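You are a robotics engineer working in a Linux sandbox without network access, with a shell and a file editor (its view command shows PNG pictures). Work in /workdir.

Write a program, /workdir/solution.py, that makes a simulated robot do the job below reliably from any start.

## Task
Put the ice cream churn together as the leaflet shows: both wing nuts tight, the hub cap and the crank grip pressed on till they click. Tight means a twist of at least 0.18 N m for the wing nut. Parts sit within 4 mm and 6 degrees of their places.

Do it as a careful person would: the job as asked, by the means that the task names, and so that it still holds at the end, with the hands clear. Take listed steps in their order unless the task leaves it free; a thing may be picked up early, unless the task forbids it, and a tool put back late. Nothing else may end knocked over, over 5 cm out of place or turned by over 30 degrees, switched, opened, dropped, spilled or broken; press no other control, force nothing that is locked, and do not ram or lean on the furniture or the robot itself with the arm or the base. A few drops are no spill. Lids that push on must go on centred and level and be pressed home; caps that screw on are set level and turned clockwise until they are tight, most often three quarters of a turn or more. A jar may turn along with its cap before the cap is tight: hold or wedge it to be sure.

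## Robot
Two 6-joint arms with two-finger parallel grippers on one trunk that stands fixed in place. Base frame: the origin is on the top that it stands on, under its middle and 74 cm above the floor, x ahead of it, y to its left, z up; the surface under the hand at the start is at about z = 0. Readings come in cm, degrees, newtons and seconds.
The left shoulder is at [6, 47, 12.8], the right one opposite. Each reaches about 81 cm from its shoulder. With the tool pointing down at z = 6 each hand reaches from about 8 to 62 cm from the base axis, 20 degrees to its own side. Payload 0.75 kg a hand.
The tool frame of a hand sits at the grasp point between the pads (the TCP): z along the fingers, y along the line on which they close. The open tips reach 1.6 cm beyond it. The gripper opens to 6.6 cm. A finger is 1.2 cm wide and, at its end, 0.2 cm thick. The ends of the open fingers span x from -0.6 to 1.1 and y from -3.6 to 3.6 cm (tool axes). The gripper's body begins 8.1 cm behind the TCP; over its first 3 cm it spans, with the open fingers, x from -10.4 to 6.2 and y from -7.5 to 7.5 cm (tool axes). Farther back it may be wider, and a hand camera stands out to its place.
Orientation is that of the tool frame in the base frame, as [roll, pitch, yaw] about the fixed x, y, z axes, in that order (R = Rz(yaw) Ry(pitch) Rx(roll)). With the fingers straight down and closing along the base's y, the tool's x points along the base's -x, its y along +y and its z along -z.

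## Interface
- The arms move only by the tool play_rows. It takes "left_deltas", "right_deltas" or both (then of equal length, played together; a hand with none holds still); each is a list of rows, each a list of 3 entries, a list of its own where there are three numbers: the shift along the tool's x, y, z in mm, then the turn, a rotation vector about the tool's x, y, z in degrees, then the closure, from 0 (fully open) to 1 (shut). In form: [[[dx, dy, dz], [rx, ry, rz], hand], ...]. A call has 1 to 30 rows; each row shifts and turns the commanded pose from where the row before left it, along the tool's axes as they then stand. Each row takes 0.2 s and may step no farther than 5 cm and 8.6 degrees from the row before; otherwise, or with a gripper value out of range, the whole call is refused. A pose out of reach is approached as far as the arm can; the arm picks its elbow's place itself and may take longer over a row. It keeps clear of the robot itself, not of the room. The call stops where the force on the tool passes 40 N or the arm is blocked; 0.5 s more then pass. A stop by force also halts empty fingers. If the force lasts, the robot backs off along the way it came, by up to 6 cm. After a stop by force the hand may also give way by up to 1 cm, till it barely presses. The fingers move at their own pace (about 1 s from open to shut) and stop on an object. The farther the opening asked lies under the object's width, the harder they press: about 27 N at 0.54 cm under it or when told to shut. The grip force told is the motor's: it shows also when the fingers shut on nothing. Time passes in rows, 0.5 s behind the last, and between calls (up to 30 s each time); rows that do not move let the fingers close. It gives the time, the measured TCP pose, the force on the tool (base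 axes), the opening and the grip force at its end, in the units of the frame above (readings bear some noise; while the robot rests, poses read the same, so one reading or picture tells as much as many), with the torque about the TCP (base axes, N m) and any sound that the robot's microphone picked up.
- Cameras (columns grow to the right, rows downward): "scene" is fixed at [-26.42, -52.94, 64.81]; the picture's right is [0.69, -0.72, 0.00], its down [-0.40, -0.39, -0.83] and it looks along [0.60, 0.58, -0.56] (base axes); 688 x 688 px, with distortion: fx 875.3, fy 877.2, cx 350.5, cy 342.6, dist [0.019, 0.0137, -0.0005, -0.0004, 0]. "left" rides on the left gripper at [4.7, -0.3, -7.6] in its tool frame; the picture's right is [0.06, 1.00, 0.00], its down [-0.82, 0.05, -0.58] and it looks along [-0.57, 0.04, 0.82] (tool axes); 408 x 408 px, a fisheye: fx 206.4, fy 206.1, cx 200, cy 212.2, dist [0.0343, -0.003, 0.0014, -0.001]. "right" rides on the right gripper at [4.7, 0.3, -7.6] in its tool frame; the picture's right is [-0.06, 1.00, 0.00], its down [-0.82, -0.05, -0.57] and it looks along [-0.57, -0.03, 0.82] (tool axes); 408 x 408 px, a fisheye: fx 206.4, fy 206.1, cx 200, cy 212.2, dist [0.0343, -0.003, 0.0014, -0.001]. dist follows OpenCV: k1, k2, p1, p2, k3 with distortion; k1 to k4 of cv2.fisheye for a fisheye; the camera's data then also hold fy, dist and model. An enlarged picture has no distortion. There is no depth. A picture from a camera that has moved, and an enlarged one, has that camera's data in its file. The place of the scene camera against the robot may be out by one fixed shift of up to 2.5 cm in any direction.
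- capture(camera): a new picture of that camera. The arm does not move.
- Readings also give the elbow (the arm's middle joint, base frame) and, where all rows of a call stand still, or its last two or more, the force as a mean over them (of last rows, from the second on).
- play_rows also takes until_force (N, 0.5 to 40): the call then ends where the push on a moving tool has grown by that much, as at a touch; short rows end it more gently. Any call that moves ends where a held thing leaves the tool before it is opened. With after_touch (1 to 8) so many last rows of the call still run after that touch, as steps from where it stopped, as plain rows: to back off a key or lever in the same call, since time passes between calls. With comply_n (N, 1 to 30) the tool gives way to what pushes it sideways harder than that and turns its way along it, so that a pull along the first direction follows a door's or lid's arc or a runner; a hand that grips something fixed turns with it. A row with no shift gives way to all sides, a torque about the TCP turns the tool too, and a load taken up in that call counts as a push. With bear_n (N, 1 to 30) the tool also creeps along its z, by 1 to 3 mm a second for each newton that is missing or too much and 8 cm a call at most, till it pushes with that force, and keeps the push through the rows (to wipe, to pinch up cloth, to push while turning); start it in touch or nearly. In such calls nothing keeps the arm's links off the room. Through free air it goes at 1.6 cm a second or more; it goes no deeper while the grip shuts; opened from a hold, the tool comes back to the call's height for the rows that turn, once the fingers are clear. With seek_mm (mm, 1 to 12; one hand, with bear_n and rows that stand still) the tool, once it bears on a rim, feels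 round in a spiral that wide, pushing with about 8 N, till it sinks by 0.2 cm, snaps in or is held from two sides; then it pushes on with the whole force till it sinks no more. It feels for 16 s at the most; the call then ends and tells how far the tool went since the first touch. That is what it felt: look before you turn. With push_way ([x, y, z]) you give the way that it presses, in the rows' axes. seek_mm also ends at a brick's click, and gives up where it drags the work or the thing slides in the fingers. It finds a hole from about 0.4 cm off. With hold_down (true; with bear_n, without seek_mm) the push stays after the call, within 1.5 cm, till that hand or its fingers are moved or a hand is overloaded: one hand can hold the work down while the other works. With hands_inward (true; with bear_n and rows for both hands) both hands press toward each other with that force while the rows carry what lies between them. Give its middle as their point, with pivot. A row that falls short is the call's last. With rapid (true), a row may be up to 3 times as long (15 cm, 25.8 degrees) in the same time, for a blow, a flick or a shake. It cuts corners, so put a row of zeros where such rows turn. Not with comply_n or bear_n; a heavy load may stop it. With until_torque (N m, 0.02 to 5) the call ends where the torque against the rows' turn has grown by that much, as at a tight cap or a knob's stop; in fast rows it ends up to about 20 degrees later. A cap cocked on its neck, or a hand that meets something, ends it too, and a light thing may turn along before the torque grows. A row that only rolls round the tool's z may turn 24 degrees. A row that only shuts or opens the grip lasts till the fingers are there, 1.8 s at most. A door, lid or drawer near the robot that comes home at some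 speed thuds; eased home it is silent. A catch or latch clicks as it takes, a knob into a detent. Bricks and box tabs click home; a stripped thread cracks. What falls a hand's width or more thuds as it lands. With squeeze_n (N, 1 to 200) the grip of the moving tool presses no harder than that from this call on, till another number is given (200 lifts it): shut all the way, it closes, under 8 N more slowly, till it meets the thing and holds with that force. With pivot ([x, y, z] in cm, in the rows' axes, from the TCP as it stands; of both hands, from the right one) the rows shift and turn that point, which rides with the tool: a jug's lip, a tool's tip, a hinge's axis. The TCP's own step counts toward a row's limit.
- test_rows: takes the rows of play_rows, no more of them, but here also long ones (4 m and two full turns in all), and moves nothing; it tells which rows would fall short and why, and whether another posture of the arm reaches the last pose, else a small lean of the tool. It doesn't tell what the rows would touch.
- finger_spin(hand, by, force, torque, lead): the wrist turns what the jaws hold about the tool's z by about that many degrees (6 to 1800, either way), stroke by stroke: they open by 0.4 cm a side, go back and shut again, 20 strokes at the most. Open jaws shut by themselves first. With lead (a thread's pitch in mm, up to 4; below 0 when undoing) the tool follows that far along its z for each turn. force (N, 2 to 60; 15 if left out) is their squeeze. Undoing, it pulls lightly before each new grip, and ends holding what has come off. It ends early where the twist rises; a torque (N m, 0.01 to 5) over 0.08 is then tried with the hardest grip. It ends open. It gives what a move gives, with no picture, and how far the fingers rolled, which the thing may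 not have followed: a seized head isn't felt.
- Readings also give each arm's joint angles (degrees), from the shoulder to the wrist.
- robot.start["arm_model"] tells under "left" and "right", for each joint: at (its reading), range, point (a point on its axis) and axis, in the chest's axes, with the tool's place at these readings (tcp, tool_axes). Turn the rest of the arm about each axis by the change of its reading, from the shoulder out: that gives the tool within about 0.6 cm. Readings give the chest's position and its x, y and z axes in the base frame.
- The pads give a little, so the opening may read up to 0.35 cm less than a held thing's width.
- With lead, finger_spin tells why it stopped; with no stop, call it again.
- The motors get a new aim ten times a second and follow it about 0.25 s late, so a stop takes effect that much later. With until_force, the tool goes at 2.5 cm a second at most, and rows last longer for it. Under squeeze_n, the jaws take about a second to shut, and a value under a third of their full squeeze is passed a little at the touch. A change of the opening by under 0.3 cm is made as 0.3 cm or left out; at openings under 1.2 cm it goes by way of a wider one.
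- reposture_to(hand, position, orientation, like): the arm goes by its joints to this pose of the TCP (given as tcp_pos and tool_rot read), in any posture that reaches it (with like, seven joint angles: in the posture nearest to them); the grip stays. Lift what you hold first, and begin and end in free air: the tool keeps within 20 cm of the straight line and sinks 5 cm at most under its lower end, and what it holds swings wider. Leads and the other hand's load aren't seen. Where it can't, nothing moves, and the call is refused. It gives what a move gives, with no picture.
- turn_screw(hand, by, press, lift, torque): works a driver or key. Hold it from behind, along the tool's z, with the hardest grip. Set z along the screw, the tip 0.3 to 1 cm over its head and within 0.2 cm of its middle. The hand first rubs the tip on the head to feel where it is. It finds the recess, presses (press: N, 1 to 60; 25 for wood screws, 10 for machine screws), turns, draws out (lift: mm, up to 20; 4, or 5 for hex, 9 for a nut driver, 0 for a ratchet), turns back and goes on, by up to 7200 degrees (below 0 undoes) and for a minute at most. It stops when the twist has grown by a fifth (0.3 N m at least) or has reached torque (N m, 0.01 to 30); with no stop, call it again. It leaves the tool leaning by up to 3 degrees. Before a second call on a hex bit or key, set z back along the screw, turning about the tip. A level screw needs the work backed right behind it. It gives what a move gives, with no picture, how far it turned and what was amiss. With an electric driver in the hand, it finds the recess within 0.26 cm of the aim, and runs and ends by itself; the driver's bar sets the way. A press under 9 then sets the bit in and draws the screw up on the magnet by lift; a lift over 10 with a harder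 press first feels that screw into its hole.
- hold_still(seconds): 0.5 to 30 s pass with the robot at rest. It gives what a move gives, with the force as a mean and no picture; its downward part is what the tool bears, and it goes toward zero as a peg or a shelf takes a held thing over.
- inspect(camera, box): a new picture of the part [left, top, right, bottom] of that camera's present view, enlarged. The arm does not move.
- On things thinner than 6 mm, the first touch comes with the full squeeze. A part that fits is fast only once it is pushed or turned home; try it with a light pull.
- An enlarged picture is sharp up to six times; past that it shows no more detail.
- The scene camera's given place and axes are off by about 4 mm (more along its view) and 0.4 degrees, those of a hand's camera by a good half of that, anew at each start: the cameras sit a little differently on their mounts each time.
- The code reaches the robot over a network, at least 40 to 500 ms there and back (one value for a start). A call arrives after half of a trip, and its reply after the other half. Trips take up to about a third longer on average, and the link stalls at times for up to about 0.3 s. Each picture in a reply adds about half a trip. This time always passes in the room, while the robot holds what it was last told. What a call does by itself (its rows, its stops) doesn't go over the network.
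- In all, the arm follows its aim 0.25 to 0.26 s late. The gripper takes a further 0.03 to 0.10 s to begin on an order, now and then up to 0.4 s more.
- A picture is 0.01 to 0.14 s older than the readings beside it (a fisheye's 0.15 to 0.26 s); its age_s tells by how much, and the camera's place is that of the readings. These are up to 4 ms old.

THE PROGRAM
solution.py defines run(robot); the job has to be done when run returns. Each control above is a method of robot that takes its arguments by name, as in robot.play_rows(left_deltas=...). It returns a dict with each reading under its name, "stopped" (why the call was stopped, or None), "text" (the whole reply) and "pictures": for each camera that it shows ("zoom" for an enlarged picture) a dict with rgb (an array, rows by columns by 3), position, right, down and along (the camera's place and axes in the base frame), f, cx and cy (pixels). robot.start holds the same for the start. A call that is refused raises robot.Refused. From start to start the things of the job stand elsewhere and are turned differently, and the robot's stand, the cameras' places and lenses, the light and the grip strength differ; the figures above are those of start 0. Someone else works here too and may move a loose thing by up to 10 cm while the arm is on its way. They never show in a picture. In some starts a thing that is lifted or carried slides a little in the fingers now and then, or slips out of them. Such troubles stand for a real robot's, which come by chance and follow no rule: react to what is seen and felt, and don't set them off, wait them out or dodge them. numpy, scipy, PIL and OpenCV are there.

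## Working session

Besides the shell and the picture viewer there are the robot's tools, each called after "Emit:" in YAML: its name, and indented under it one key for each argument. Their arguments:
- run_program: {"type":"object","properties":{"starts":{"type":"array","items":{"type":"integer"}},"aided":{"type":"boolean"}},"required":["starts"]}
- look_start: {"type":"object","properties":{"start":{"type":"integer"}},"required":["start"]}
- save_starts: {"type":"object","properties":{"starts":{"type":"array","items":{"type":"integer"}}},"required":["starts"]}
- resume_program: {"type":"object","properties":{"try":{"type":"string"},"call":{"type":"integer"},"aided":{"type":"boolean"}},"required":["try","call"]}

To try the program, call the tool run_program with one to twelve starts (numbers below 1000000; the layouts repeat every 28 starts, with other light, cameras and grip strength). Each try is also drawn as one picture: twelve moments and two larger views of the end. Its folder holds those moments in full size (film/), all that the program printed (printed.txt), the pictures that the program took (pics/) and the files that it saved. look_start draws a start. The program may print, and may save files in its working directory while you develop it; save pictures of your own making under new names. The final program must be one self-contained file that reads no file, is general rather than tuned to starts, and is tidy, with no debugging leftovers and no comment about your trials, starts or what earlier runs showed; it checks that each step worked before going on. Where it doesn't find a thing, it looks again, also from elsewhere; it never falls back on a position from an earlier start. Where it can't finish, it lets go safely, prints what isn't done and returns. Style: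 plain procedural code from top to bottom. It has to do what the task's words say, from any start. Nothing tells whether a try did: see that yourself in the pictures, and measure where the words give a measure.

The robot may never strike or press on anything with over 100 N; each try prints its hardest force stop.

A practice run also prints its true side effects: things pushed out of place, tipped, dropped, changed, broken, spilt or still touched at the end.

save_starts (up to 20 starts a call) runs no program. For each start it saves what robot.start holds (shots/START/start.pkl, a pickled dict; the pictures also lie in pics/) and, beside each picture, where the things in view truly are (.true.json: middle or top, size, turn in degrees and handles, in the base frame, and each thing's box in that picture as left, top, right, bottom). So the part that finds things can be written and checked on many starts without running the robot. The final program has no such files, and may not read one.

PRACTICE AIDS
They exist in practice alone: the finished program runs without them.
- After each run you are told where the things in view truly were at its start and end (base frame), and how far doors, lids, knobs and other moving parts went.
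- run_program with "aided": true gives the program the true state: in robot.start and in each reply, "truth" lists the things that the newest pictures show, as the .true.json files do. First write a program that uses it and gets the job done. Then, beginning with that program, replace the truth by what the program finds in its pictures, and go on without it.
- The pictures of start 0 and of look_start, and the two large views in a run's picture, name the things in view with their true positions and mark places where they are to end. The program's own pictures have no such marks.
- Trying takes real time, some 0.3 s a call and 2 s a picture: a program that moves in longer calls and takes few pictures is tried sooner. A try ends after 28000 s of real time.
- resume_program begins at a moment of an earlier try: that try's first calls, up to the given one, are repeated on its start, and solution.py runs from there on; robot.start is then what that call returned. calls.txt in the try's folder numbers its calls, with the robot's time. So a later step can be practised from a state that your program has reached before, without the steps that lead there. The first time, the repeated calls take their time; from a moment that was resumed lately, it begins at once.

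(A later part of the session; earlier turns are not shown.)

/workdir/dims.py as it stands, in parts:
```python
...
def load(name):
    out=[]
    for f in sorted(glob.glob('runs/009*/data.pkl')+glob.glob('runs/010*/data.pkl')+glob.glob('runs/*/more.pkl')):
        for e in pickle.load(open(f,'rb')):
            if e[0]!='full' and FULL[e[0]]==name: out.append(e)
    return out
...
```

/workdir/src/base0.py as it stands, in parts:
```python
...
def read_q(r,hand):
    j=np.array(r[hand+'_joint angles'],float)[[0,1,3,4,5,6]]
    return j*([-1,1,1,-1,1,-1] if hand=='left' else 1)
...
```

```bash
cd /workdir; cat dims.py; cat cal2.py; cat mont.py; cat solution.py; ls shots/0 shots/0/pics; cat shots/0/pics/*scene.true.json | head -c 5000
```

```text
import sys,glob; sys.path.insert(0,'/workdir/src')
from shapes0 import *
import mont, json, os
np.set_printoptions(precision=2,suppress=True,linewidth=200)
if os.path.exists('dims.json'):
    for k,v in json.load(open('dims.json')).items(): DIM[k].update({a:b for a,b in v.items() if a in DIM[k]})
def truth_pose(t):
    n=FULL[t['name']]; c={'crank':[2.35,0,1.4],'nut':[0,0,1.0],'grip':[0,0,2.05]}.get(n,[0,0,t['size'][2]/2])
    Rs=[rz(t['yaw'])] if t['tilt']<20 else [rz(t['yaw']+a)@rx(t['tilt']) for a in (0,90,180,270)]
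    if n=='crank': Rs.append(rz(t['yaw']+180))
    return [pose(R,np.array(t['centre'])-R@c) for R in Rs],np.array(c)
def load(name):
    out=[]
    for f in sorted(glob.glob('runs/009*/data.pkl')+glob.glob('runs/010*/data.pkl')+glob.glob('runs/*/more.pkl')):
        for e in pickle.load(open(f,'rb')):
            if e[0]!='full' and FULL[e[0]]==name: out.append(e)
    return out
def locate(name,e):
    s=make(name); pic=dict(e[2]); C=cam_pose(pic); Ts,c=truth_pose(e[1]); best=[]
    if name=='tub' and e[3]!='scene': pic=dict(e[4])
    hand=e[3]!='scene'
    for T0 in Ts:
      for yaw in ((-5,0,5) if hand else (0,)):
       for sc in ((-1.5,-.75,0,.75,1.5) if hand else (0,)):
        T=inv(C)@T0@pose(None,c)@pose(T0[:3,:3].T@rz(yaw)@T0[:3,:3])@pose(None,-c); T=pose(None,unit(apply(T,c))*sc)@T
        P,D=outline(s,T,pic,most=150)[:2]
        R=int(pic['f']*(0.13 if hand and not(name=='crank') else 0.5 if hand else 0.025))
        sh=3 if hand and name not in('tub','dasher') else 2
        R=min(R,250)
        S=slide(pic,apply(T,P),D@T[:3,:3].T,R,sh); k=np.unravel_index(S.argmax(),S.shape)
        best.append((S.max(),shifted(pic,T,c,(np.array(k[::-1])-S.shape[0]//2)*sh),T0))
    _,T,T0=max(best,key=lambda b:b[0])
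    F=T@pose(T0[:3,:3].T,c)
    B=spread(F,0.7,3) if hand else np.hstack([spread(pose(None,F[:3,3]),[0.5,0.5,0.0],0),spread(F,0,[0.2,0.2,1.5] if e[1]['tilt']<20 else 3)])
    if not hand:
        B=np.hstack([B,np.r_[unit(F[:3,3])*0.1,0,0,0][:,None]])
    sg=dict(pic=pic,shape=s,T=T,B=B); sg['x']=fit([sg],sigmas=(8,6,5,3,2,1.4,1))[0]; sg['T0']=T0; sg['hand']=hand; sg['C']=C; sg['c']=c
    return sg
def crop(sg,size=380):
    pic=sg['pic']; u=pixels(pic,apply(sg['found'],sg['shape']['V'])); c=(u.min(0)+u.max(0))/2; w=(u.max(0)-u.min(0)).max()/2*1.1
    k=size/(2*w); M=np.array([[k,0,size/2-k*c[0]],[0,k,size/2-k*c[1]]])
    p=dict(pic,rgb=cv2.warpAffine(pic['rgb'],M,(size,size),flags=cv2.INTER_CUBIC),f=pic['f']*k,fy=pic.get('fy',pic['f'])*k,cx=pic['cx']*k+M[0,2],cy=pic['cy']*k+M[1,2])
    return draw(p,[(sg['shape'],sg['found'])])
def tune(name,sgs,fixed=(),rounds=8,prior=0.1):
    keys=[k for k in DIM[name] if k not in fixed]; d0=dict(DIM[name])
    for rnd in range(rounds):
        s=make(name); dV=np.stack([(make(name,{**DIM[name],k:DIM[name][k]+1e-3})['V']-s['V'])/1e-3 for k in keys],-1)
        H=np.eye(len(keys))/prior**2; g=np.array([d0[k]-DIM[name][k] for k in keys])/prior**2
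        for sg in sgs:
            sg['shape']=s; sig=[6,5,4,3,2,1.5,1.2,1][min(rnd,7)]
            sg['x']=fit([sg],sg['x'],sigmas=(sig,),most=600)[0]
            X,a,r,w=sg['last']; e,fr=sg['ef']; E=s['edges'][e]
            dP=dV[E[:,0]]*(1-fr)[:,None,None]+dV[E[:,1]]*fr[:,None,None]
            Jd=np.einsum('nc,ncm->nm',a@sg['found'][:3,:3],dP); Jx=np.hstack([a,np.cross(X,a)])@sg['B']; k=w/(1+sig**2)
            A=np.linalg.inv(np.eye(Jx.shape[1])+Jx.T@(Jx*k[:,None])); Bm=Jd.T@(Jx*k[:,None])
            H+=Jd.T@(Jd*k[:,None])-Bm@A@Bm.T; g+=Jd.T@(k*r)-Bm@A@(Jx.T@(k*r)-sg['x'])
        for k,v in zip(keys,np.linalg.solve(H,g)*1.3): DIM[name][k]+=float(v)
    sd=np.sqrt(np.diag(np.linalg.inv(H)))
    print(name,' '.join(f'{k}={DIM[name][k]:.3f}'+('?' if e>0.02 else '') for k,e in zip(keys,sd)))
    print('  scores',np.array([sg['score'] for sg in sgs]))
if __name__=='__main__':
    for name in sys.argv[2:]:
        sgs=[locate(name,e) for e in load(name)]
        if sys.argv[1]!='0':
            tune(name,[sg for sg in sgs if sg['score']>0.15],rounds=12)
            D=json.load(open('dims.json')) if os.path.exists('dims.json') else {}; D[name]=DIM[name]; json.dump(D,open('dims.json','w'))
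        else: print(name,np.array([sg['score'] for sg in sgs]))
        if name in('can','lid','bush','cap'): print('  shift',[ (apply(sg['C']@sg['found'],sg['c'])-apply(sg['T0'],sg['c'])).round(1).tolist() for sg in sgs if not sg['hand']])
        pickle.dump([crop(sg,520 if name in('tub','dasher') else 300) for sg in sgs],open(f'pics/{name}.pkl','wb'))
from dims import *
from scipy.optimize import least_squares
def model(h,q,x,M):
    dq=x[:6].copy()
    a=rad(q[1]+BEND); b=rad(q[1]+q[2]); T=fk(h,q); rdir=rz(q[0])[:,0]
    t=T[:3,2]@rdir
    dq[1]+=x[18]*(np.sin(a)+0.5*np.sin(b)+0.15*t); dq[2]+=x[19]*(np.sin(b)+0.3*t)
    ax=(rz(q[0])@ry(q[1]+q[2])@rz(q[3]))
    tq=np.cross(T[:3,2],[0,0,-1.])
    dq[4]+=x[20]*(tq@ax[:,1]); dq[3]+=x[21]*(tq@ax[:,2])
    Bs=pose(None,SH[h]*[1,1,0])
    return Bs@twist(np.r_[x[12:15],rad(x[15:18])])@inv(Bs)@fk(h,q+dq)@M@twist(np.r_[x[6:9],rad(x[9:12])])
for run in sys.argv[1:]:
  out=pickle.load(open(run+'/cams.pkl','rb'))
  for h in SH:
    O=[o for o in out if o[0]==h and o[6]>0.55]
    Ms=np.array([inv(o[3])@o[4] for o in O]); M=Ms.mean(0); U,_,V=np.linalg.svd(M[:3,:3]); M[:3,:3]=U@V
    if run==sys.argv[1]: print(h,M[:3,3].round(3).tolist(),deg(rotvec(M)).round(3).tolist(),Ms[:,:3,3].std(0))
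    for o in O: o[2][:]=ik(h,o[4]@inv(M),o[2])
    for name,sig in (('joints+cam',[3]*6+[.2]*3+[.3]*3+[1e-4]*10),('+base',[3]*6+[.2]*3+[.3]*3+[.5]*6+[1e-4]*4),('+flex',[3]*6+[.2]*3+[.3]*3+[1e-4]*6+[1]*4),('all',[3]*6+[.2]*3+[.3]*3+[.5]*6+[1]*4)):
        def err(x):
            E=[]
            for o in O:
                C=model(h,o[2],x*sig,M); E.append(np.r_[C[:3,3]-o[5][:3,3],deg(rotvec(C@inv(o[5])))])
            return np.array(E)
        r=least_squares(lambda x:np.r_[(err(x)/([.07]*3+[.2]*3)).ravel(),x],np.zeros(22),loss='soft_l1')
        x=r.x*sig; print(run[-7:],h,name,'res',err(r.x).std(0),'\n      ',x[:6],x[6:12],x[12:18] if 'base' in name or 'all' in name else '',x[18:] if 'flex' in name or 'all' in name else '')
import sys
from PIL import Image
def mont(files,out,cols=2,size=None):
    ims=[Image.open(f).convert('RGB') if isinstance(f,str) else Image.fromarray(f) for f in files]
    if size: ims=[i.resize((size,int(size*i.height/i.width)),Image.LANCZOS) for i in ims]
    w=max(i.width for i in ims);h=max(i.height for i in ims)
    rows=(len(ims)+cols-1)//cols
    M=Image.new('RGB',(w*cols,h*rows))
    for k,i in enumerate(ims): M.paste(i,((k%cols)*w,(k//cols)*h))
    M.save(out)
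if __name__=='__main__':
    mont(sys.argv[4:],sys.argv[1],int(sys.argv[2]),int(sys.argv[3]) or None)
import sys; sys.path.insert(0,'/workdir/src')
from base0 import *
def run(robot):
    sys.stdout=open('log.txt','w',buffering=1)
    init(robot)
    out=[]; rng=np.random.default_rng(1)
    park={'right':tool([10,-80,25],-83),'left':tool([10,80,25],83)}
    for h in park: repost(robot,h,park[h])
    r=robot.capture(camera='scene'); truth=r['truth']; full=r['pictures']['scene']; C=cam_pose(full)
    tub=np.array([t for t in truth if t['name']=='churn tub'][0]['centre'])
    strip=lambda r:{k:v for k,v in r.items() if k not in('pictures',)}
    side=deg(np.arctan2(C[1,2],C[0,2]))
    for h in ('left','right'):
        if h=='left':
          for yaw,g in ((side-90,0),(side,0),(side,1)):
            S['grip'][h]=g
            T=tool([22,22,27],yaw); repost(robot,h,T); r=play(robot,h,[T]*6)
            f=robot.capture(camera=h)['pictures'][h]
            out.append(('grip',h,strip(r),f,zoom_on(robot,'scene',full,C,[22,22,36],16)))
          S['grip'][h]=0; play(robot,h,[T]*6)
        n=0
        while n<26:
            p=tub+np.r_[rng.uniform(-14,10),rng.uniform(-6,22)*(1 if h=='left' else -1),0]; p[2]=rng.uniform(22.5,27)
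            if p[0]<14: continue
            az=deg(np.arctan2(*(p-SH[h])[[1,0]]))
            T=tool(p,az+rng.uniform(-50,50),rng.uniform(-15,35),rng.uniform(-100,100))
            q=ik(h,T)
            if q is None or q[4]>122 or q[2]<15 or q[1]>65 or abs(q[5])>170: continue
            Cc=T@inv(read_pose(robot.start,h))@cam_pose(robot.start['pictures'][h])
            u=pixels(robot.start['pictures'][h],apply(inv(Cc),tub))
            if not(110<u[0]<290 and 60<u[1]<230): continue
            try: repost(robot,h,T)
            except robot.Refused as e: print(e); continue
            n+=1
            for k in range(3 if n%5==0 else 1):
                if k: 
                    d=np.array([2,0,0,3,3,3.])*(-1)**k
                    play(robot,h,[fk(h,q+d)]*3+[fk(h,q+d/2),T])
                r=robot.hold_still(seconds=0.5)
                f=robot.capture(camera=h)
                out.append(('cal',h,strip(r),f['pictures'][h],k,f['truth']))
        repost(robot,h,park[h])
    pickle.dump((truth,out),open('cal.pkl','wb'))
shots/0:
pics
start.pkl

shots/0/pics:
000_left.json
000_left.png
000_left.true.json
000_right.json
000_right.png
000_right.true.json
000_scene.json
000_scene.png
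000_scene.true.json
{"time_s": 0.0, "things": [{"name": "churn tub", "centre": [18.2, 3.6, 8.8], "size": [18.2, 13.2, 17.6], "yaw": -101.0, "tilt": 0, "foot_top_z": [0.0, 17.6], "box": [205, 296, 332, 515]}, {"name": "freezer can", "centre": [18.9, 22.7, 5.8], "size": [5.9, 5.9, 11.6], "yaw": 106.0, "tilt": 0, "foot_top_z": [0.0, 11.6], "box": [135, 297, 196, 404]}, {"name": "dasher", "centre": [21.3, 32.6, 9.0], "size": [5.1, 5.1, 18.0], "yaw": 75.0, "tilt": 0, "foot_top_z": [0.0, 18.0], "box": [112, 226, 153, 356]}, {"name": "can lid", "centre": [32.7, 47.0, 1.2], "size": [6.0, 6.0, 2.3], "yaw": 127.0, "tilt": 0, "foot_top_z": [0.0, 2.3], "box": [133, 263, 170, 290]}, {"name": "churn bridge", "centre": [30.9, -17.5, 0.6], "size": [19.2, 3.4, 1.2], "yaw": -90.0, "tilt": 0, "foot_top_z": [0.0, 1.2], "box": [419, 446, 584, 556]}, {"name": "brass bush", "centre": [42.4, -5.4, 1.1], "size": [2.7, 2.6, 2.1], "yaw": 62.0, "tilt": 0, "foot_top_z": [0.0, 2.1], "box": [461, 383, 484, 407]}, {"name": "churn crank", "centre": [34.3, 7.0, 1.4], "size": [7.1, 2.4, 2.8], "yaw": -81.0, "tilt": 0, "foot_top_z": [0.0, 2.8], "box": [325, 368, 376, 401]}, {"name": "wing nut", "centre": [10.4, -13.3, 0.8], "size": [3.6, 1.6, 2.0], "yaw": 101.0, "tilt": 90, "foot_top_z": [0.0, 1.6], "box": [314, 571, 350, 599]}, {"name": "wing nut", "centre": [29.9, -31.1, 0.8], "size": [3.6, 1.6, 2.0], "yaw": -150.0, "tilt": 90, "foot_top_z": [0.0, 1.6], "box": [598, 555, 621, 587]}, {"name": "hub cap", "centre": [46.0, -20.8, 0.9], "size": [1.9, 1.9, 1.7], "yaw": 79.0, "tilt": 0, "foot_top_z": [0.0, 1.7], "box": [592, 432, 611, 453]}, {"name": "crank grip", "centre": [30.8, -3.4, 1.2], "size": [2.6, 2.6, 4.1], "yaw": 109.0, "tilt": 85, "foot_top_z": [-0.2, 2.7], "box": [375, 419, 415, 446]}, {"name": "dasher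 block", "centre": [36.8, 29.5, 1.2], "size": [17.0, 8.0, 2.4], "yaw": -90.0, "tilt": 0, "foot_top_z": [0.0, 2.4], "box": [187, 269, 308, 348]}, {"name": "ice cream churn leaflet", "centre": [56.8, 7.0, 13.3], "size": [42.0, 19.3, 26.5], "yaw": -93.0, "tilt": 0, "foot_top_z": [0.0, 26.5], "box": [311, 84, 659, 417]}, {"name": "pump collar", "centre": [32.8, -49.0, 1.7], "size": [4.5, 4.5, 3.4], "yaw": -90.0, "tilt": 0, "foot_top_z": [0.0, 3.5]}]}
```

View /workdir/start0/pics/000_scene.png

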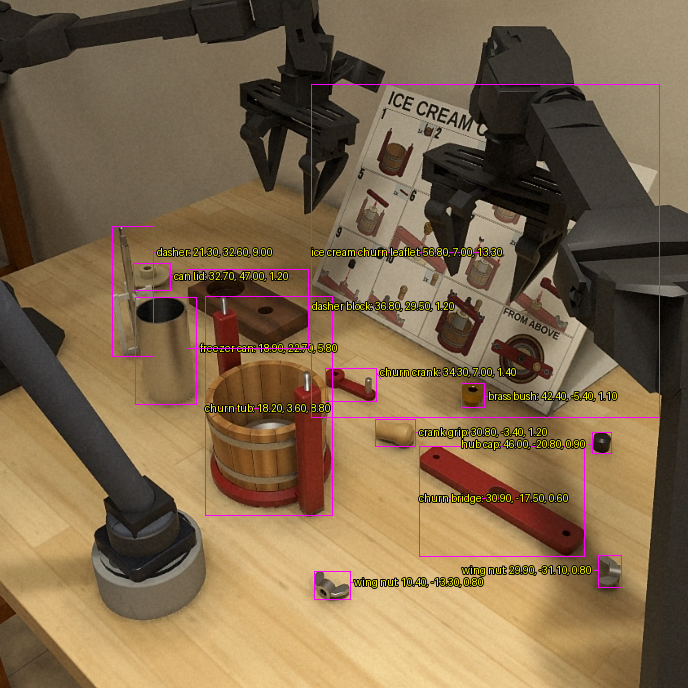

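```bash
mkdir -p /workdir/parts /workdir/dev; cd /workdir; cat > parts/a_geometry.py <<'EOF'
"""Put the ice cream churn together with two arms.

Every part has a model whose edges are fitted to the pictures. One Kalman filter keeps the places of the
parts together with the errors of the cameras and arms. Lengths are in cm, angles in degrees.
"""
import cv2
import numpy as np
from scipy.spatial.transform import Rotation

rad, deg = np.radians, np.degrees


# ---------------------------------------------------------------- poses: 4 x 4 matrices, or stacks of them

def shift(x, y=None, z=None):
    p = np.asarray(x, float) if y is None else np.stack(np.broadcast_arrays(x, y, z), -1)
    T = np.tile(np.eye(4), p.shape[:-1] + (1, 1))
    T[..., :3, 3] = p
    return T


def about(i, j, angle):
    a = rad(angle)
    T = np.tile(np.eye(4), np.shape(a) + (1, 1))
    T[..., i, i] = T[..., j, j] = np.cos(a)
    T[..., j, i], T[..., i, j] = np.sin(a), -np.sin(a)
    return T


def rx(angle):
    return about(1, 2, angle)


def ry(angle):
    return about(2, 0, angle)


def rz(angle):
    return about(0, 1, angle)


def pose(R, p=(0, 0, 0)):
    T = shift(p)
    T[:3, :3] = R[:3, :3]
    return T


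def inv(T):
    return np.linalg.inv(T)


def apply(T, P):
    return np.asarray(P) @ T[:3, :3].T + T[:3, 3]


def norm(v):
    return np.linalg.norm(v, axis=-1)


def unit(v):
    return np.asarray(v) / (norm(v)[..., None] + 1e-12)


def wrap(angle, period=360):
    return (angle + period / 2) % period - period / 2


def turn(vector):
    return pose(cv2.Rodrigues(rad(np.asarray(vector, float)))[0])


def turn_of(T):
    return Rotation.from_matrix(T[:3, :3]).as_rotvec(degrees=True)


def heading(v):
    return deg(np.arctan2(v[..., 1], v[..., 0]))


def lean(T):
    """The angle between a frame's z axis and the vertical."""
    return deg(np.arccos(np.clip(T[..., 2, 2], -1, 1)))


def skew(v):
    return np.array([[0, -v[2], v[1]], [v[2], 0, -v[0]], [-v[1], v[0], 0]])


def twist(x):
    """The pose that a screw motion (shift, turn in radians) leads to."""
    a, K = norm(x[3:]) + 1e-6, skew(x[3:])
    carry = np.eye(3) + (1 - np.cos(a)) / a ** 2 * K + (a - np.sin(a)) / a ** 3 * K @ K
    return pose(turn(deg(x[3:])), carry @ x[:3])


def adjoint(T):
    """Carries a twist from the frame T into its parent frame."""
    R = T[:3, :3]
    return np.block([[R, skew(T[:3, 3]) @ R], [np.zeros((3, 3)), R]])


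def spread(T, length, angle):
    """Six twists: shifts along the axes of T and turns about them, of the given sizes."""
    return adjoint(T) * np.r_[np.broadcast_to(length, 3), rad(np.broadcast_to(angle, 3))]


def between(A, B, parts):
    """Poses on the straight way from A to B, at these parts of it."""
    v = turn_of(inv(A) @ B)
    return np.array([pose(A @ turn(v * t), A[:3, 3] + (B[:3, 3] - A[:3, 3]) * t) for t in parts])


# ---------------------------------------------------------------- the arms

HANDS = ('left', 'right')
SHOULDER = {'left': np.array([6, 47, 12.8]), 'right': np.array([6, -47, 12.8])}
UPPER_ARM, FOREARM, WRIST_TO_TCP = 30.594, 30.0, 20.0
JOINT_LOW = np.array([-170, -75, 16, -160, 14, -170])
JOINT_HIGH = np.array([170, 77, 158, 160, 121, 170])
JOINT_AXES = (2, 1, 1, 2, 1, 2)
FULL_OPENING = 6.6


def links(hand, q):
    """The frames of the six joints; the last one lies at the TCP."""
    waist = shift(SHOULDER[hand]) @ rz(q[..., 0])
    shoulder = waist @ ry(q[..., 1])
    elbow = shoulder @ shift(0, 0, UPPER_ARM) @ ry(q[..., 2])
    forearm = elbow @ shift(0, 0, FOREARM) @ rz(q[..., 3])
    wrist = forearm @ ry(q[..., 4])
    return waist, shoulder, elbow, forearm, wrist, wrist @ rz(q[..., 5]) @ shift(0, 0, WRIST_TO_TCP)


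def forward(hand, q):
    return links(hand, q)[5]


def inverse(hand, T):
    """Joint angles for tool poses; beyond its reach the arm comes out stretched, which is out of range."""
    w = T[..., :3, 3] - T[..., :3, 2] * WRIST_TO_TCP - SHOULDER[hand]
    d, waist = norm(w), heading(w)
    elbow = deg(np.arccos(np.clip((d * d - UPPER_ARM ** 2 - FOREARM ** 2) / (2 * UPPER_ARM * FOREARM), -1, 1)))
    rise = np.arccos(np.clip((d * d + UPPER_ARM ** 2 - FOREARM ** 2) / (2 * UPPER_ARM * d), -1, 1))
    shoulder = deg(np.arctan2(norm(w[..., :2]), w[..., 2]) - rise)
    M = ry(-shoulder - elbow) @ rz(-waist) @ T
    roll = deg(np.arctan2(M[..., 2, 1], -M[..., 2, 0]))
    return np.stack([waist, shoulder, elbow, heading(M[..., :3, 2]), lean(M), roll], -1)


def joint_room(q):
    """How far the joints are from the nearest end of their range."""
    return np.minimum(q - JOINT_LOW, JOINT_HIGH - q).min(-1)


def joint_twists(hand, q):
    """The tool's twist in the base frame for one degree of each joint."""
    return rad(np.stack([adjoint(F)[:, 3 + k] for F, k in zip(links(hand, q), JOINT_AXES)], 1))


def read_pose(reply, hand):
    return pose(Rotation.from_euler('xyz', reply[hand + '_tool_rot'], degrees=True).as_matrix(), reply[hand + '_tcp_pos'])


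def pointing(bearing, tilt):
    """A tool that points down, tilted toward a bearing; a positive tilt lowers the camera's side."""
    return rz(bearing) @ ry(180 - np.asarray(tilt))
EOF
cat > solution.py <<'EOF'
import sys,pickle; sys.path.insert(0,'/workdir/parts')
from a_geometry import *
np.set_printoptions(precision=2,suppress=True,linewidth=200)
def run(robot):
    sys.stdout=open('log.txt','w',buffering=1)
    h='left'; rng=np.random.default_rng(0); out=[]
    for p,b,t in (([28,4,21],-60,25),([25,25,8],-50,25)):
        C=shift(p)@pointing(b,t)
        r=robot.reposture_to(hand=h,position=C[:3,3].tolist(),orientation=Rotation.from_matrix(C[:3,:3]).as_euler('xyz',degrees=True).tolist())
        q0=inverse(h,C); print(q0,r[h+'_joint angles'])
        qc=q0.copy()
        seq=[]
        for j in (None,):
            amp=np.array([.5,1.2,.9,.7,.7,.9])
            for k in range(60):
                ph=(k/20*np.array([1,1,1,1,1,1])+np.array([0,0,0.5,0.25,0,0]))%1
                tri=4*np.abs(ph-0.5)-1
                seq.append(q0+amp*tri)
        for q in seq:
            T=forward(h,q); D=inv(C)@T; C=T
            r=robot.play_rows(left_deltas=[[(D[:3,3]*10).tolist(),turn_of(D).tolist(),0]])
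            qr=inverse(h,read_pose(r,h)); out.append((q-q0,qr-q0,r[h+'_ft_force'],r['time_s']))
        for k in range(3):
            r=robot.hold_still(seconds=2); print(inverse(h,read_pose(r,h))-qr)
    pickle.dump(out,open('d.pkl','wb'))
EOF
python - <<'EOF'
import sys,json; sys.path.insert(0,'/workdir/parts')
from a_geometry import *
np.set_printoptions(precision=0,suppress=True,linewidth=200)
for s in range(28):
    t=[t for t in json.load(open(f'/workdir/shots/{s}/pics/000_scene.true.json'))['things'] if t['name']=='churn tub'][0]
    T=shift(t['centre'])@rz(t['yaw'])
    print(s,t['centre'][:2],t['yaw'],[ np.array([norm((apply(T,[x,0,0])-SHOULDER[h])[:2]) for h in HANDS]) for x in (0,8.2,-8.2)])
EOF
```

```text
0 [18.2, 3.6] -101.0 [array([45., 52.]), array([53., 44.]), array([38., 60.])]
1 [30.8, 10.3] -105.0 [array([44., 62.]), array([50., 54.]), array([39., 71.])]
2 [25.1, 25.5] 92.0 [array([29., 75.]), array([23., 83.]), array([35., 67.])]
3 [29.8, 0.8] -81.0 [array([52., 53.]), array([60., 47.]), array([44., 60.])]
4 [29.3, 5.2] -98.0 [array([48., 57.]), array([55., 49.]), array([42., 65.])]
5 [32.9, -18.9] 100.0 [array([71., 39.]), array([63., 44.]), array([79., 35.])]
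6 [22.2, 3.7] 173.0 [array([46., 53.]), array([43., 52.]), array([51., 55.])]
7 [14.2, 15.9] -65.0 [array([32., 63.]), array([40., 57.]), array([24., 70.])]
8 [26.7, -6.2] -90.0 [array([57., 46.]), array([65., 39.]), array([50., 53.])]
9 [16.5, 2.6] 97.0 [array([46., 51.]), array([37., 59.]), array([54., 43.])]
10 [36.4, -8.7] -155.0 [array([63., 49.]), array([63., 42.]), array([64., 56.])]
11 [23.7, 21.4] -18.0 [array([31., 71.]), array([38., 71.]), array([25., 72.])]
12 [18.1, -0.9] -16.0 [array([49., 48.]), array([54., 48.]), array([46., 49.])]
13 [34.5, -0.7] 174.0 [array([56., 54.]), array([51., 51.]), array([61., 58.])]
14 [17.8, -5.9] -153.0 [array([54., 43.]), array([57., 38.]), array([53., 49.])]
15 [27.0, 3.3] -90.0 [array([48., 55.]), array([56., 47.]), array([41., 62.])]
16 [24.5, 6.7] -1.0 [array([44., 57.]), array([48., 60.]), array([41., 55.])]
17 [25.6, -0.2] -88.0 [array([51., 51.]), array([59., 43.]), array([44., 58.])]
18 [20.8, 3.2] -169.0 [array([46., 52.]), array([46., 49.]), array([48., 57.])]
19 [31.3, 15.0] -90.0 [array([41., 67.]), array([47., 59.]), array([35., 75.])]
20 [27.5, -4.4] -9.0 [array([56., 48.]), array([60., 51.]), array([52., 46.])]
21 [31.1, 4.2] -92.0 [array([50., 57.]), array([57., 50.]), array([43., 65.])]
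22 [36.3, 6.6] -87.0 [array([50., 62.]), array([57., 55.]), array([44., 69.])]
23 [19.5, 2.7] 160.0 [array([46., 52.]), array([42., 53.]), array([52., 51.])]
24 [13.8, 15.8] -4.0 [array([32., 63.]), array([36., 64.]), array([31., 63.])]
25 [13.3, 14.4] 98.0 [array([33., 62.]), array([25., 70.]), array([42., 54.])]
26 [25.6, -0.6] -6.0 [array([51., 50.]), array([56., 53.]), array([48., 49.])]
27 [31.3, 0.4] 9.0 [array([53., 54.]), array([56., 59.]), array([51., 49.])]
```

Emit:
run_program:
  starts: [0]

```text
start 0: the program ran to its end; ended at 117 s after 128 calls; force stops 0; side effects: ch can is still touched; picture: runs/012_start0/film.png
truly, at the start (base frame, cm): churn tub middle [18.2, 3.6, 8.8], turned -101.0 degrees; freezer can middle [18.9, 22.7, 5.8], turned 106.0 degrees; dasher middle [21.3, 32.6, 9.0], turned 75.0 degrees; can lid middle [32.7, 47.0, 1.2], turned 127.0 degrees; churn bridge middle [30.9, -17.5, 0.6], turned -90.0 degrees; brass bush middle [42.4, -5.4, 1.1], turned 62.0 degrees; churn crank middle [34.3, 7.0, 1.4], turned -81.0 degrees; wing nut middle [10.4, -13.3, 0.8], turned 101.0 degrees; wing nut middle [29.9, -31.1, 0.8], turned -150.0 degrees; hub cap middle [46.0, -20.8, 0.9], turned 79.0 degrees; crank grip middle [30.8, -3.4, 1.2], turned 109.0 degrees; dasher block middle [36.8, 29.5, 1.2], turned -90.0 degrees; ice cream churn leaflet middle [56.8, 7.0, 13.3], turned -93.0 degrees; pump collar middle [32.8, -49.0, 1.7], turned -90.0 degrees
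truly, at the end (base frame, cm): churn tub middle [18.2, 3.6, 8.8], turned -101.0 degrees; freezer can middle [17.1, 25.3, 5.9], turned 115.0 degrees; dasher middle [21.3, 32.6, 9.0], turned 75.0 degrees; can lid middle [32.7, 47.0, 1.2], turned 127.0 degrees; churn bridge middle [30.9, -17.5, 0.6], turned -90.0 degrees; brass bush middle [42.4, -5.4, 1.1], turned 62.0 degrees; churn crank middle [34.3, 7.0, 1.4], turned -81.0 degrees; wing nut middle [10.4, -13.3, 0.8], turned 101.0 degrees; wing nut middle [29.9, -31.1, 0.8], turned -150.0 degrees; hub cap middle [46.0, -20.8, 0.9], turned 79.0 degrees; crank grip middle [30.8, -3.4, 1.2], turned 109.0 degrees; dasher block middle [36.8, 29.5, 1.2], turned -90.0 degrees; ice cream churn leaflet middle [56.8, 7.0, 13.3], turned -93.0 degrees; pump collar middle [32.8, -49.0, 1.7], turned -90.0 degrees
```

```bash
cd /workdir; cat runs/012_start0/log.txt; python - <<'EOF'
import pickle,numpy as np
np.set_printoptions(precision=2,suppress=True,linewidth=200)
d=pickle.load(open('runs/012_start0/d.pkl','rb'))
for k in range(0,44): print(k,d[k][0],d[k][1],'lag',d[k][0]-d[k][1],d[k][2],d[k][3])
EOF
python -c "import matplotlib; print(matplotlib.__version__)"
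```

```text
[-63.52  19.03  75.94   1.72  60.09  -4.05] [63.5, 9.6, 0.0, 87.1, -1.8, 60.6, 4.6]
[ 0.03  0.06 -0.11 -0.01  0.06  0.03]
[ 0.04  0.11 -0.18 -0.02  0.07  0.05]
[ 0.06  0.12 -0.24 -0.03  0.12  0.08]
[-48.85  -7.71 132.21  -0.96  30.51   1.87] [48.8, -19.5, 0.0, 141.6, 2.3, 29.9, 1.9]
[ 0.01  0.1  -0.06 -0.01 -0.04  0.02]
[ 0.03  0.14 -0.1  -0.03 -0.05  0.05]
[ 0.02  0.23 -0.16 -0.03  0.03  0.04]
0 [ 0.5  1.2 -0.9  0.   0.7  0.9] [ 0.23  1.69 -0.1  -0.07  0.71  0.76] lag [ 0.27 -0.49 -0.8   0.07 -0.01  0.14] [-2.3, 3.7, -2.1] 2.4
1 [ 0.4   0.96 -0.72 -0.14  0.56  0.72] [ 0.23  1.76 -0.23 -0.07  0.77  0.77] lag [ 0.17 -0.8  -0.49 -0.07 -0.21 -0.05] [-0.5, 0.4, 0.2] 3.2
2 [ 0.3   0.72 -0.54 -0.28  0.42  0.54] [ 0.23  1.74 -0.2  -0.06  0.66  0.76] lag [ 0.07 -1.02 -0.34 -0.22 -0.24 -0.22] [-0.3, -1.1, -0.1] 4.0
3 [ 0.2   0.48 -0.36 -0.42  0.28  0.36] [ 0.25  1.72 -0.16 -0.25  0.53  0.31] lag [-0.05 -1.24 -0.2  -0.17 -0.25  0.05] [2.0, -3.9, 1.1] 4.8
4 [ 0.1   0.24 -0.18 -0.56  0.14  0.18] [ 0.26  1.68 -0.09 -0.33  0.5   0.27] lag [-0.16 -1.44 -0.09 -0.23 -0.36 -0.09] [1.0, -3.5, 0.5] 5.6
5 [ 0.   0.   0.  -0.7  0.   0. ] [ 0.04  1.53  0.35 -0.41  0.1   0.01] lag [-0.04 -1.53 -0.35 -0.29 -0.1  -0.01] [2.9, -4.4, -0.1] 6.4
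6 [-0.1  -0.24  0.18 -0.56 -0.14 -0.18] [-0.03  1.52  0.35 -0.37  0.11 -0.07] lag [-0.07 -1.76 -0.17 -0.19 -0.25 -0.11] [2.1, -3.0, -0.1] 7.2
7 [-0.2  -0.48  0.36 -0.42 -0.28 -0.36] [-0.11  1.47  0.4  -0.4   0.01 -0.22] lag [-0.09 -1.95 -0.04 -0.02 -0.29 -0.14] [1.7, -2.4, 0.2] 8.0
8 [-0.3  -0.72  0.54 -0.28 -0.42 -0.54] [-0.1   0.92  0.67 -0.46 -0.43 -0.18] lag [-0.2  -1.64 -0.13  0.18  0.01 -0.36] [2.0, -4.0, -0.2] 8.8
9 [-0.4  -0.96  0.72 -0.14 -0.56 -0.72] [-0.12  0.74  0.65 -0.45 -0.31 -0.19] lag [-0.28 -1.7   0.07  0.31 -0.25 -0.53] [2.4, -4.3, 1.4] 9.7
10 [-0.5 -1.2  0.9  0.  -0.7 -0.9] [-0.18  0.42  0.85 -0.36 -0.4  -0.38] lag [-0.32 -1.62  0.05  0.36 -0.3  -0.52] [2.9, -4.5, 1.2] 10.5
11 [-0.4  -0.96  0.72  0.14 -0.56 -0.72] [-0.18  0.42  0.92 -0.36 -0.37 -0.38] lag [-0.22 -1.38 -0.2   0.5  -0.19 -0.34] [1.2, -4.7, 1.2] 11.3
12 [-0.3  -0.72  0.54  0.28 -0.42 -0.54] [-0.26  0.42  0.94  0.15 -0.25 -0.53] lag [-0.04 -1.14 -0.4   0.13 -0.17 -0.01] [1.1, -0.7, -0.6] 12.2
13 [-0.2  -0.48  0.36  0.42 -0.28 -0.36] [-0.2   0.39  0.98  0.42 -0.24 -0.52] lag [-0.   -0.87 -0.62  0.   -0.04  0.16] [0.0, 0.1, -1.1] 13.0
14 [-0.1  -0.24  0.18  0.56 -0.14 -0.18] [-0.22  0.39  0.96  0.54 -0.21 -0.59] lag [ 0.12 -0.63 -0.78  0.02  0.07  0.41] [-1.0, 1.1, -0.8] 13.8
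15 [0.  0.  0.  0.7 0.  0. ] [-0.2   0.4   0.72  0.54  0.12  0.07] lag [ 0.2  -0.4  -0.72  0.16 -0.12 -0.07] [-1.3, 3.2, -2.4] 14.6
16 [ 0.1   0.24 -0.18  0.56  0.14  0.18] [-0.12  0.41  0.79  0.5   0.03  0.16] lag [ 0.22 -0.17 -0.97  0.06  0.11  0.02] [-2.4, 3.0, -0.6] 15.4
17 [ 0.2   0.48 -0.36  0.42  0.28  0.36] [0.02 0.71 0.65 0.49 0.16 0.38] lag [ 0.18 -0.23 -1.01 -0.07  0.12 -0.02] [-1.7, 3.4, -1.2] 16.2
18 [ 0.3   0.72 -0.54  0.28  0.42  0.54] [0.11 0.83 0.48 0.29 0.1  0.66] lag [ 0.19 -0.11 -1.02 -0.01  0.32 -0.12] [-1.9, 3.3, -1.4] 17.0
19 [ 0.4   0.96 -0.72  0.14  0.56  0.72] [ 0.4   1.27  0.04 -0.17  0.58  1.06] lag [ 0.   -0.31 -0.76  0.31 -0.02 -0.34] [-1.3, 3.1, -2.0] 17.8
20 [ 0.5  1.2 -0.9  0.   0.7  0.9] [ 0.42  1.54 -0.13 -0.18  0.57  1.09] lag [ 0.08 -0.34 -0.77  0.18  0.13 -0.19] [-1.7, 2.6, -1.2] 18.6
21 [ 0.4   0.96 -0.72 -0.14  0.56  0.72] [ 0.43  1.57 -0.18 -0.19  0.6   1.1 ] lag [-0.03 -0.61 -0.54  0.05 -0.04 -0.38] [-1.2, 1.6, -0.7] 19.4
22 [ 0.3   0.72 -0.54 -0.28  0.42  0.54] [ 0.43  1.59 -0.21 -0.2   0.72  0.65] lag [-0.13 -0.87 -0.33 -0.08 -0.3  -0.11] [-0.2, 0.1, 0.5] 20.3
23 [ 0.2   0.48 -0.36 -0.42  0.28  0.36] [ 0.35  1.58 -0.24 -0.15  0.56  0.55] lag [-0.15 -1.1  -0.12 -0.27 -0.28 -0.19] [0.2, -1.0, 1.1] 21.1
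24 [ 0.1   0.24 -0.18 -0.56  0.14  0.18] [ 0.36  1.55 -0.15 -0.62  0.27  0.6 ] lag [-0.26 -1.31 -0.03  0.06 -0.13 -0.42] [2.0, -1.7, 0.3] 21.9
25 [ 0.   0.   0.  -0.7  0.   0. ] [ 0.29  1.56 -0.13 -0.73  0.23  0.4 ] lag [-0.29 -1.56  0.13  0.03 -0.23 -0.4 ] [1.3, -3.6, 1.9] 22.7
26 [-0.1  -0.24  0.18 -0.56 -0.14 -0.18] [ 0.36  1.5   0.03 -1.    0.22  0.6 ] lag [-0.46 -1.74  0.15  0.44 -0.36 -0.78] [1.7, -4.6, 0.4] 23.5
27 [-0.2  -0.48  0.36 -0.42 -0.28 -0.36] [ 0.25  1.26  0.19 -0.83  0.21  0.42] lag [-0.45 -1.74  0.17  0.41 -0.49 -0.78] [1.3, -4.7, 0.0] 24.3
28 [-0.3  -0.72  0.54 -0.28 -0.42 -0.54] [ 0.12  0.97  0.39 -0.59  0.1   0.1 ] lag [-0.42 -1.69  0.15  0.31 -0.52 -0.64] [2.8, -3.1, 1.2] 25.1
29 [-0.4  -0.96  0.72 -0.14 -0.56 -0.72] [ 0.05  0.75  0.68 -0.56  0.04  0.01] lag [-0.45 -1.71  0.04  0.42 -0.6  -0.73] [2.2, -4.0, 0.6] 25.9
30 [-0.5 -1.2  0.9  0.  -0.7 -0.9] [-0.21  0.38  1.11 -0.15 -0.59 -0.43] lag [-0.29 -1.58 -0.21  0.15 -0.11 -0.47] [2.8, -4.2, 0.6] 26.7
31 [-0.4  -0.96  0.72  0.14 -0.56 -0.72] [-0.24  0.34  1.16 -0.13 -0.71 -0.47] lag [-0.16 -1.3  -0.44  0.27  0.15 -0.25] [1.5, -3.3, -0.3] 27.6
32 [-0.3  -0.72  0.54  0.28 -0.42 -0.54] [-0.19  0.37  1.02  0.29 -0.38 -0.63] lag [-0.11 -1.09 -0.48 -0.01 -0.04  0.09] [0.9, 0.0, -1.1] 28.4
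33 [-0.2  -0.48  0.36  0.42 -0.28 -0.36] [-0.17  0.37  1.01  0.23 -0.36 -0.49] lag [-0.03 -0.85 -0.65  0.19  0.08  0.13] [-0.4, -1.0, -0.1] 29.3
34 [-0.1  -0.24  0.18  0.56 -0.14 -0.18] [-0.26  0.37  0.98  0.71 -0.3  -0.54] lag [ 0.16 -0.61 -0.8  -0.15  0.16  0.36] [-0.2, 0.3, -1.5] 30.1
35 [0.  0.  0.  0.7 0.  0. ] [-0.23  0.35  0.55  0.86  0.25 -0.47] lag [ 0.23 -0.35 -0.55 -0.16 -0.25  0.47] [-2.0, 3.0, -0.7] 30.9
36 [ 0.1   0.24 -0.18  0.56  0.14  0.18] [-0.2   0.5   0.6   0.84  0.16 -0.44] lag [ 0.3  -0.26 -0.78 -0.28 -0.02  0.62] [-1.0, 3.0, -1.2] 31.7
37 [ 0.2   0.48 -0.36  0.42  0.28  0.36] [0.14 0.61 0.55 0.33 0.15 0.58] lag [ 0.06 -0.13 -0.91  0.09  0.13 -0.22] [-0.9, 2.4, -0.5] 32.5
38 [ 0.3   0.72 -0.54  0.28  0.42  0.54] [0.22 1.06 0.32 0.04 0.32 0.79] lag [ 0.08 -0.34 -0.86  0.24  0.1  -0.25] [-1.9, 4.2, -2.7] 33.3
39 [ 0.4   0.96 -0.72  0.14  0.56  0.72] [ 0.38  1.37 -0.08 -0.15  0.49  1.04] lag [ 0.02 -0.41 -0.64  0.29  0.07 -0.32] [-2.1, 3.7, -1.6] 34.1
40 [ 0.5  1.2 -0.9  0.   0.7  0.9] [ 0.44  1.33 -0.01 -0.17  0.37  1.1 ] lag [ 0.06 -0.13 -0.89  0.17  0.33 -0.2 ] [-0.8, 2.7, -0.3] 34.9
41 [ 0.4   0.96 -0.72 -0.14  0.56  0.72] [ 0.44  1.39 -0.12 -0.18  0.52  1.1 ] lag [-0.04 -0.43 -0.6   0.04  0.04 -0.38] [-1.3, 2.3, -1.4] 35.8
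42 [ 0.3   0.72 -0.54 -0.28  0.42  0.54] [ 0.37  1.39 -0.12 -0.07  0.63  0.34] lag [-0.07 -0.67 -0.42 -0.21 -0.21  0.2 ] [-1.2, 1.3, -1.4] 36.6
43 [ 0.2   0.48 -0.36 -0.42  0.28  0.36] [ 0.4   1.39 -0.14 -0.2   0.65  0.43] lag [-0.2  -0.91 -0.22 -0.22 -0.37 -0.07] [-1.1, 1.4, -0.7] 37.4Traceback (most recent call last):
  File "<string>", line 1, in <module>
    import matplotlib; print(matplotlib.__version__)
    ^^^^^^^^^^^^^^^^^
ModuleNotFoundError: No module named 'matplotlib'
```

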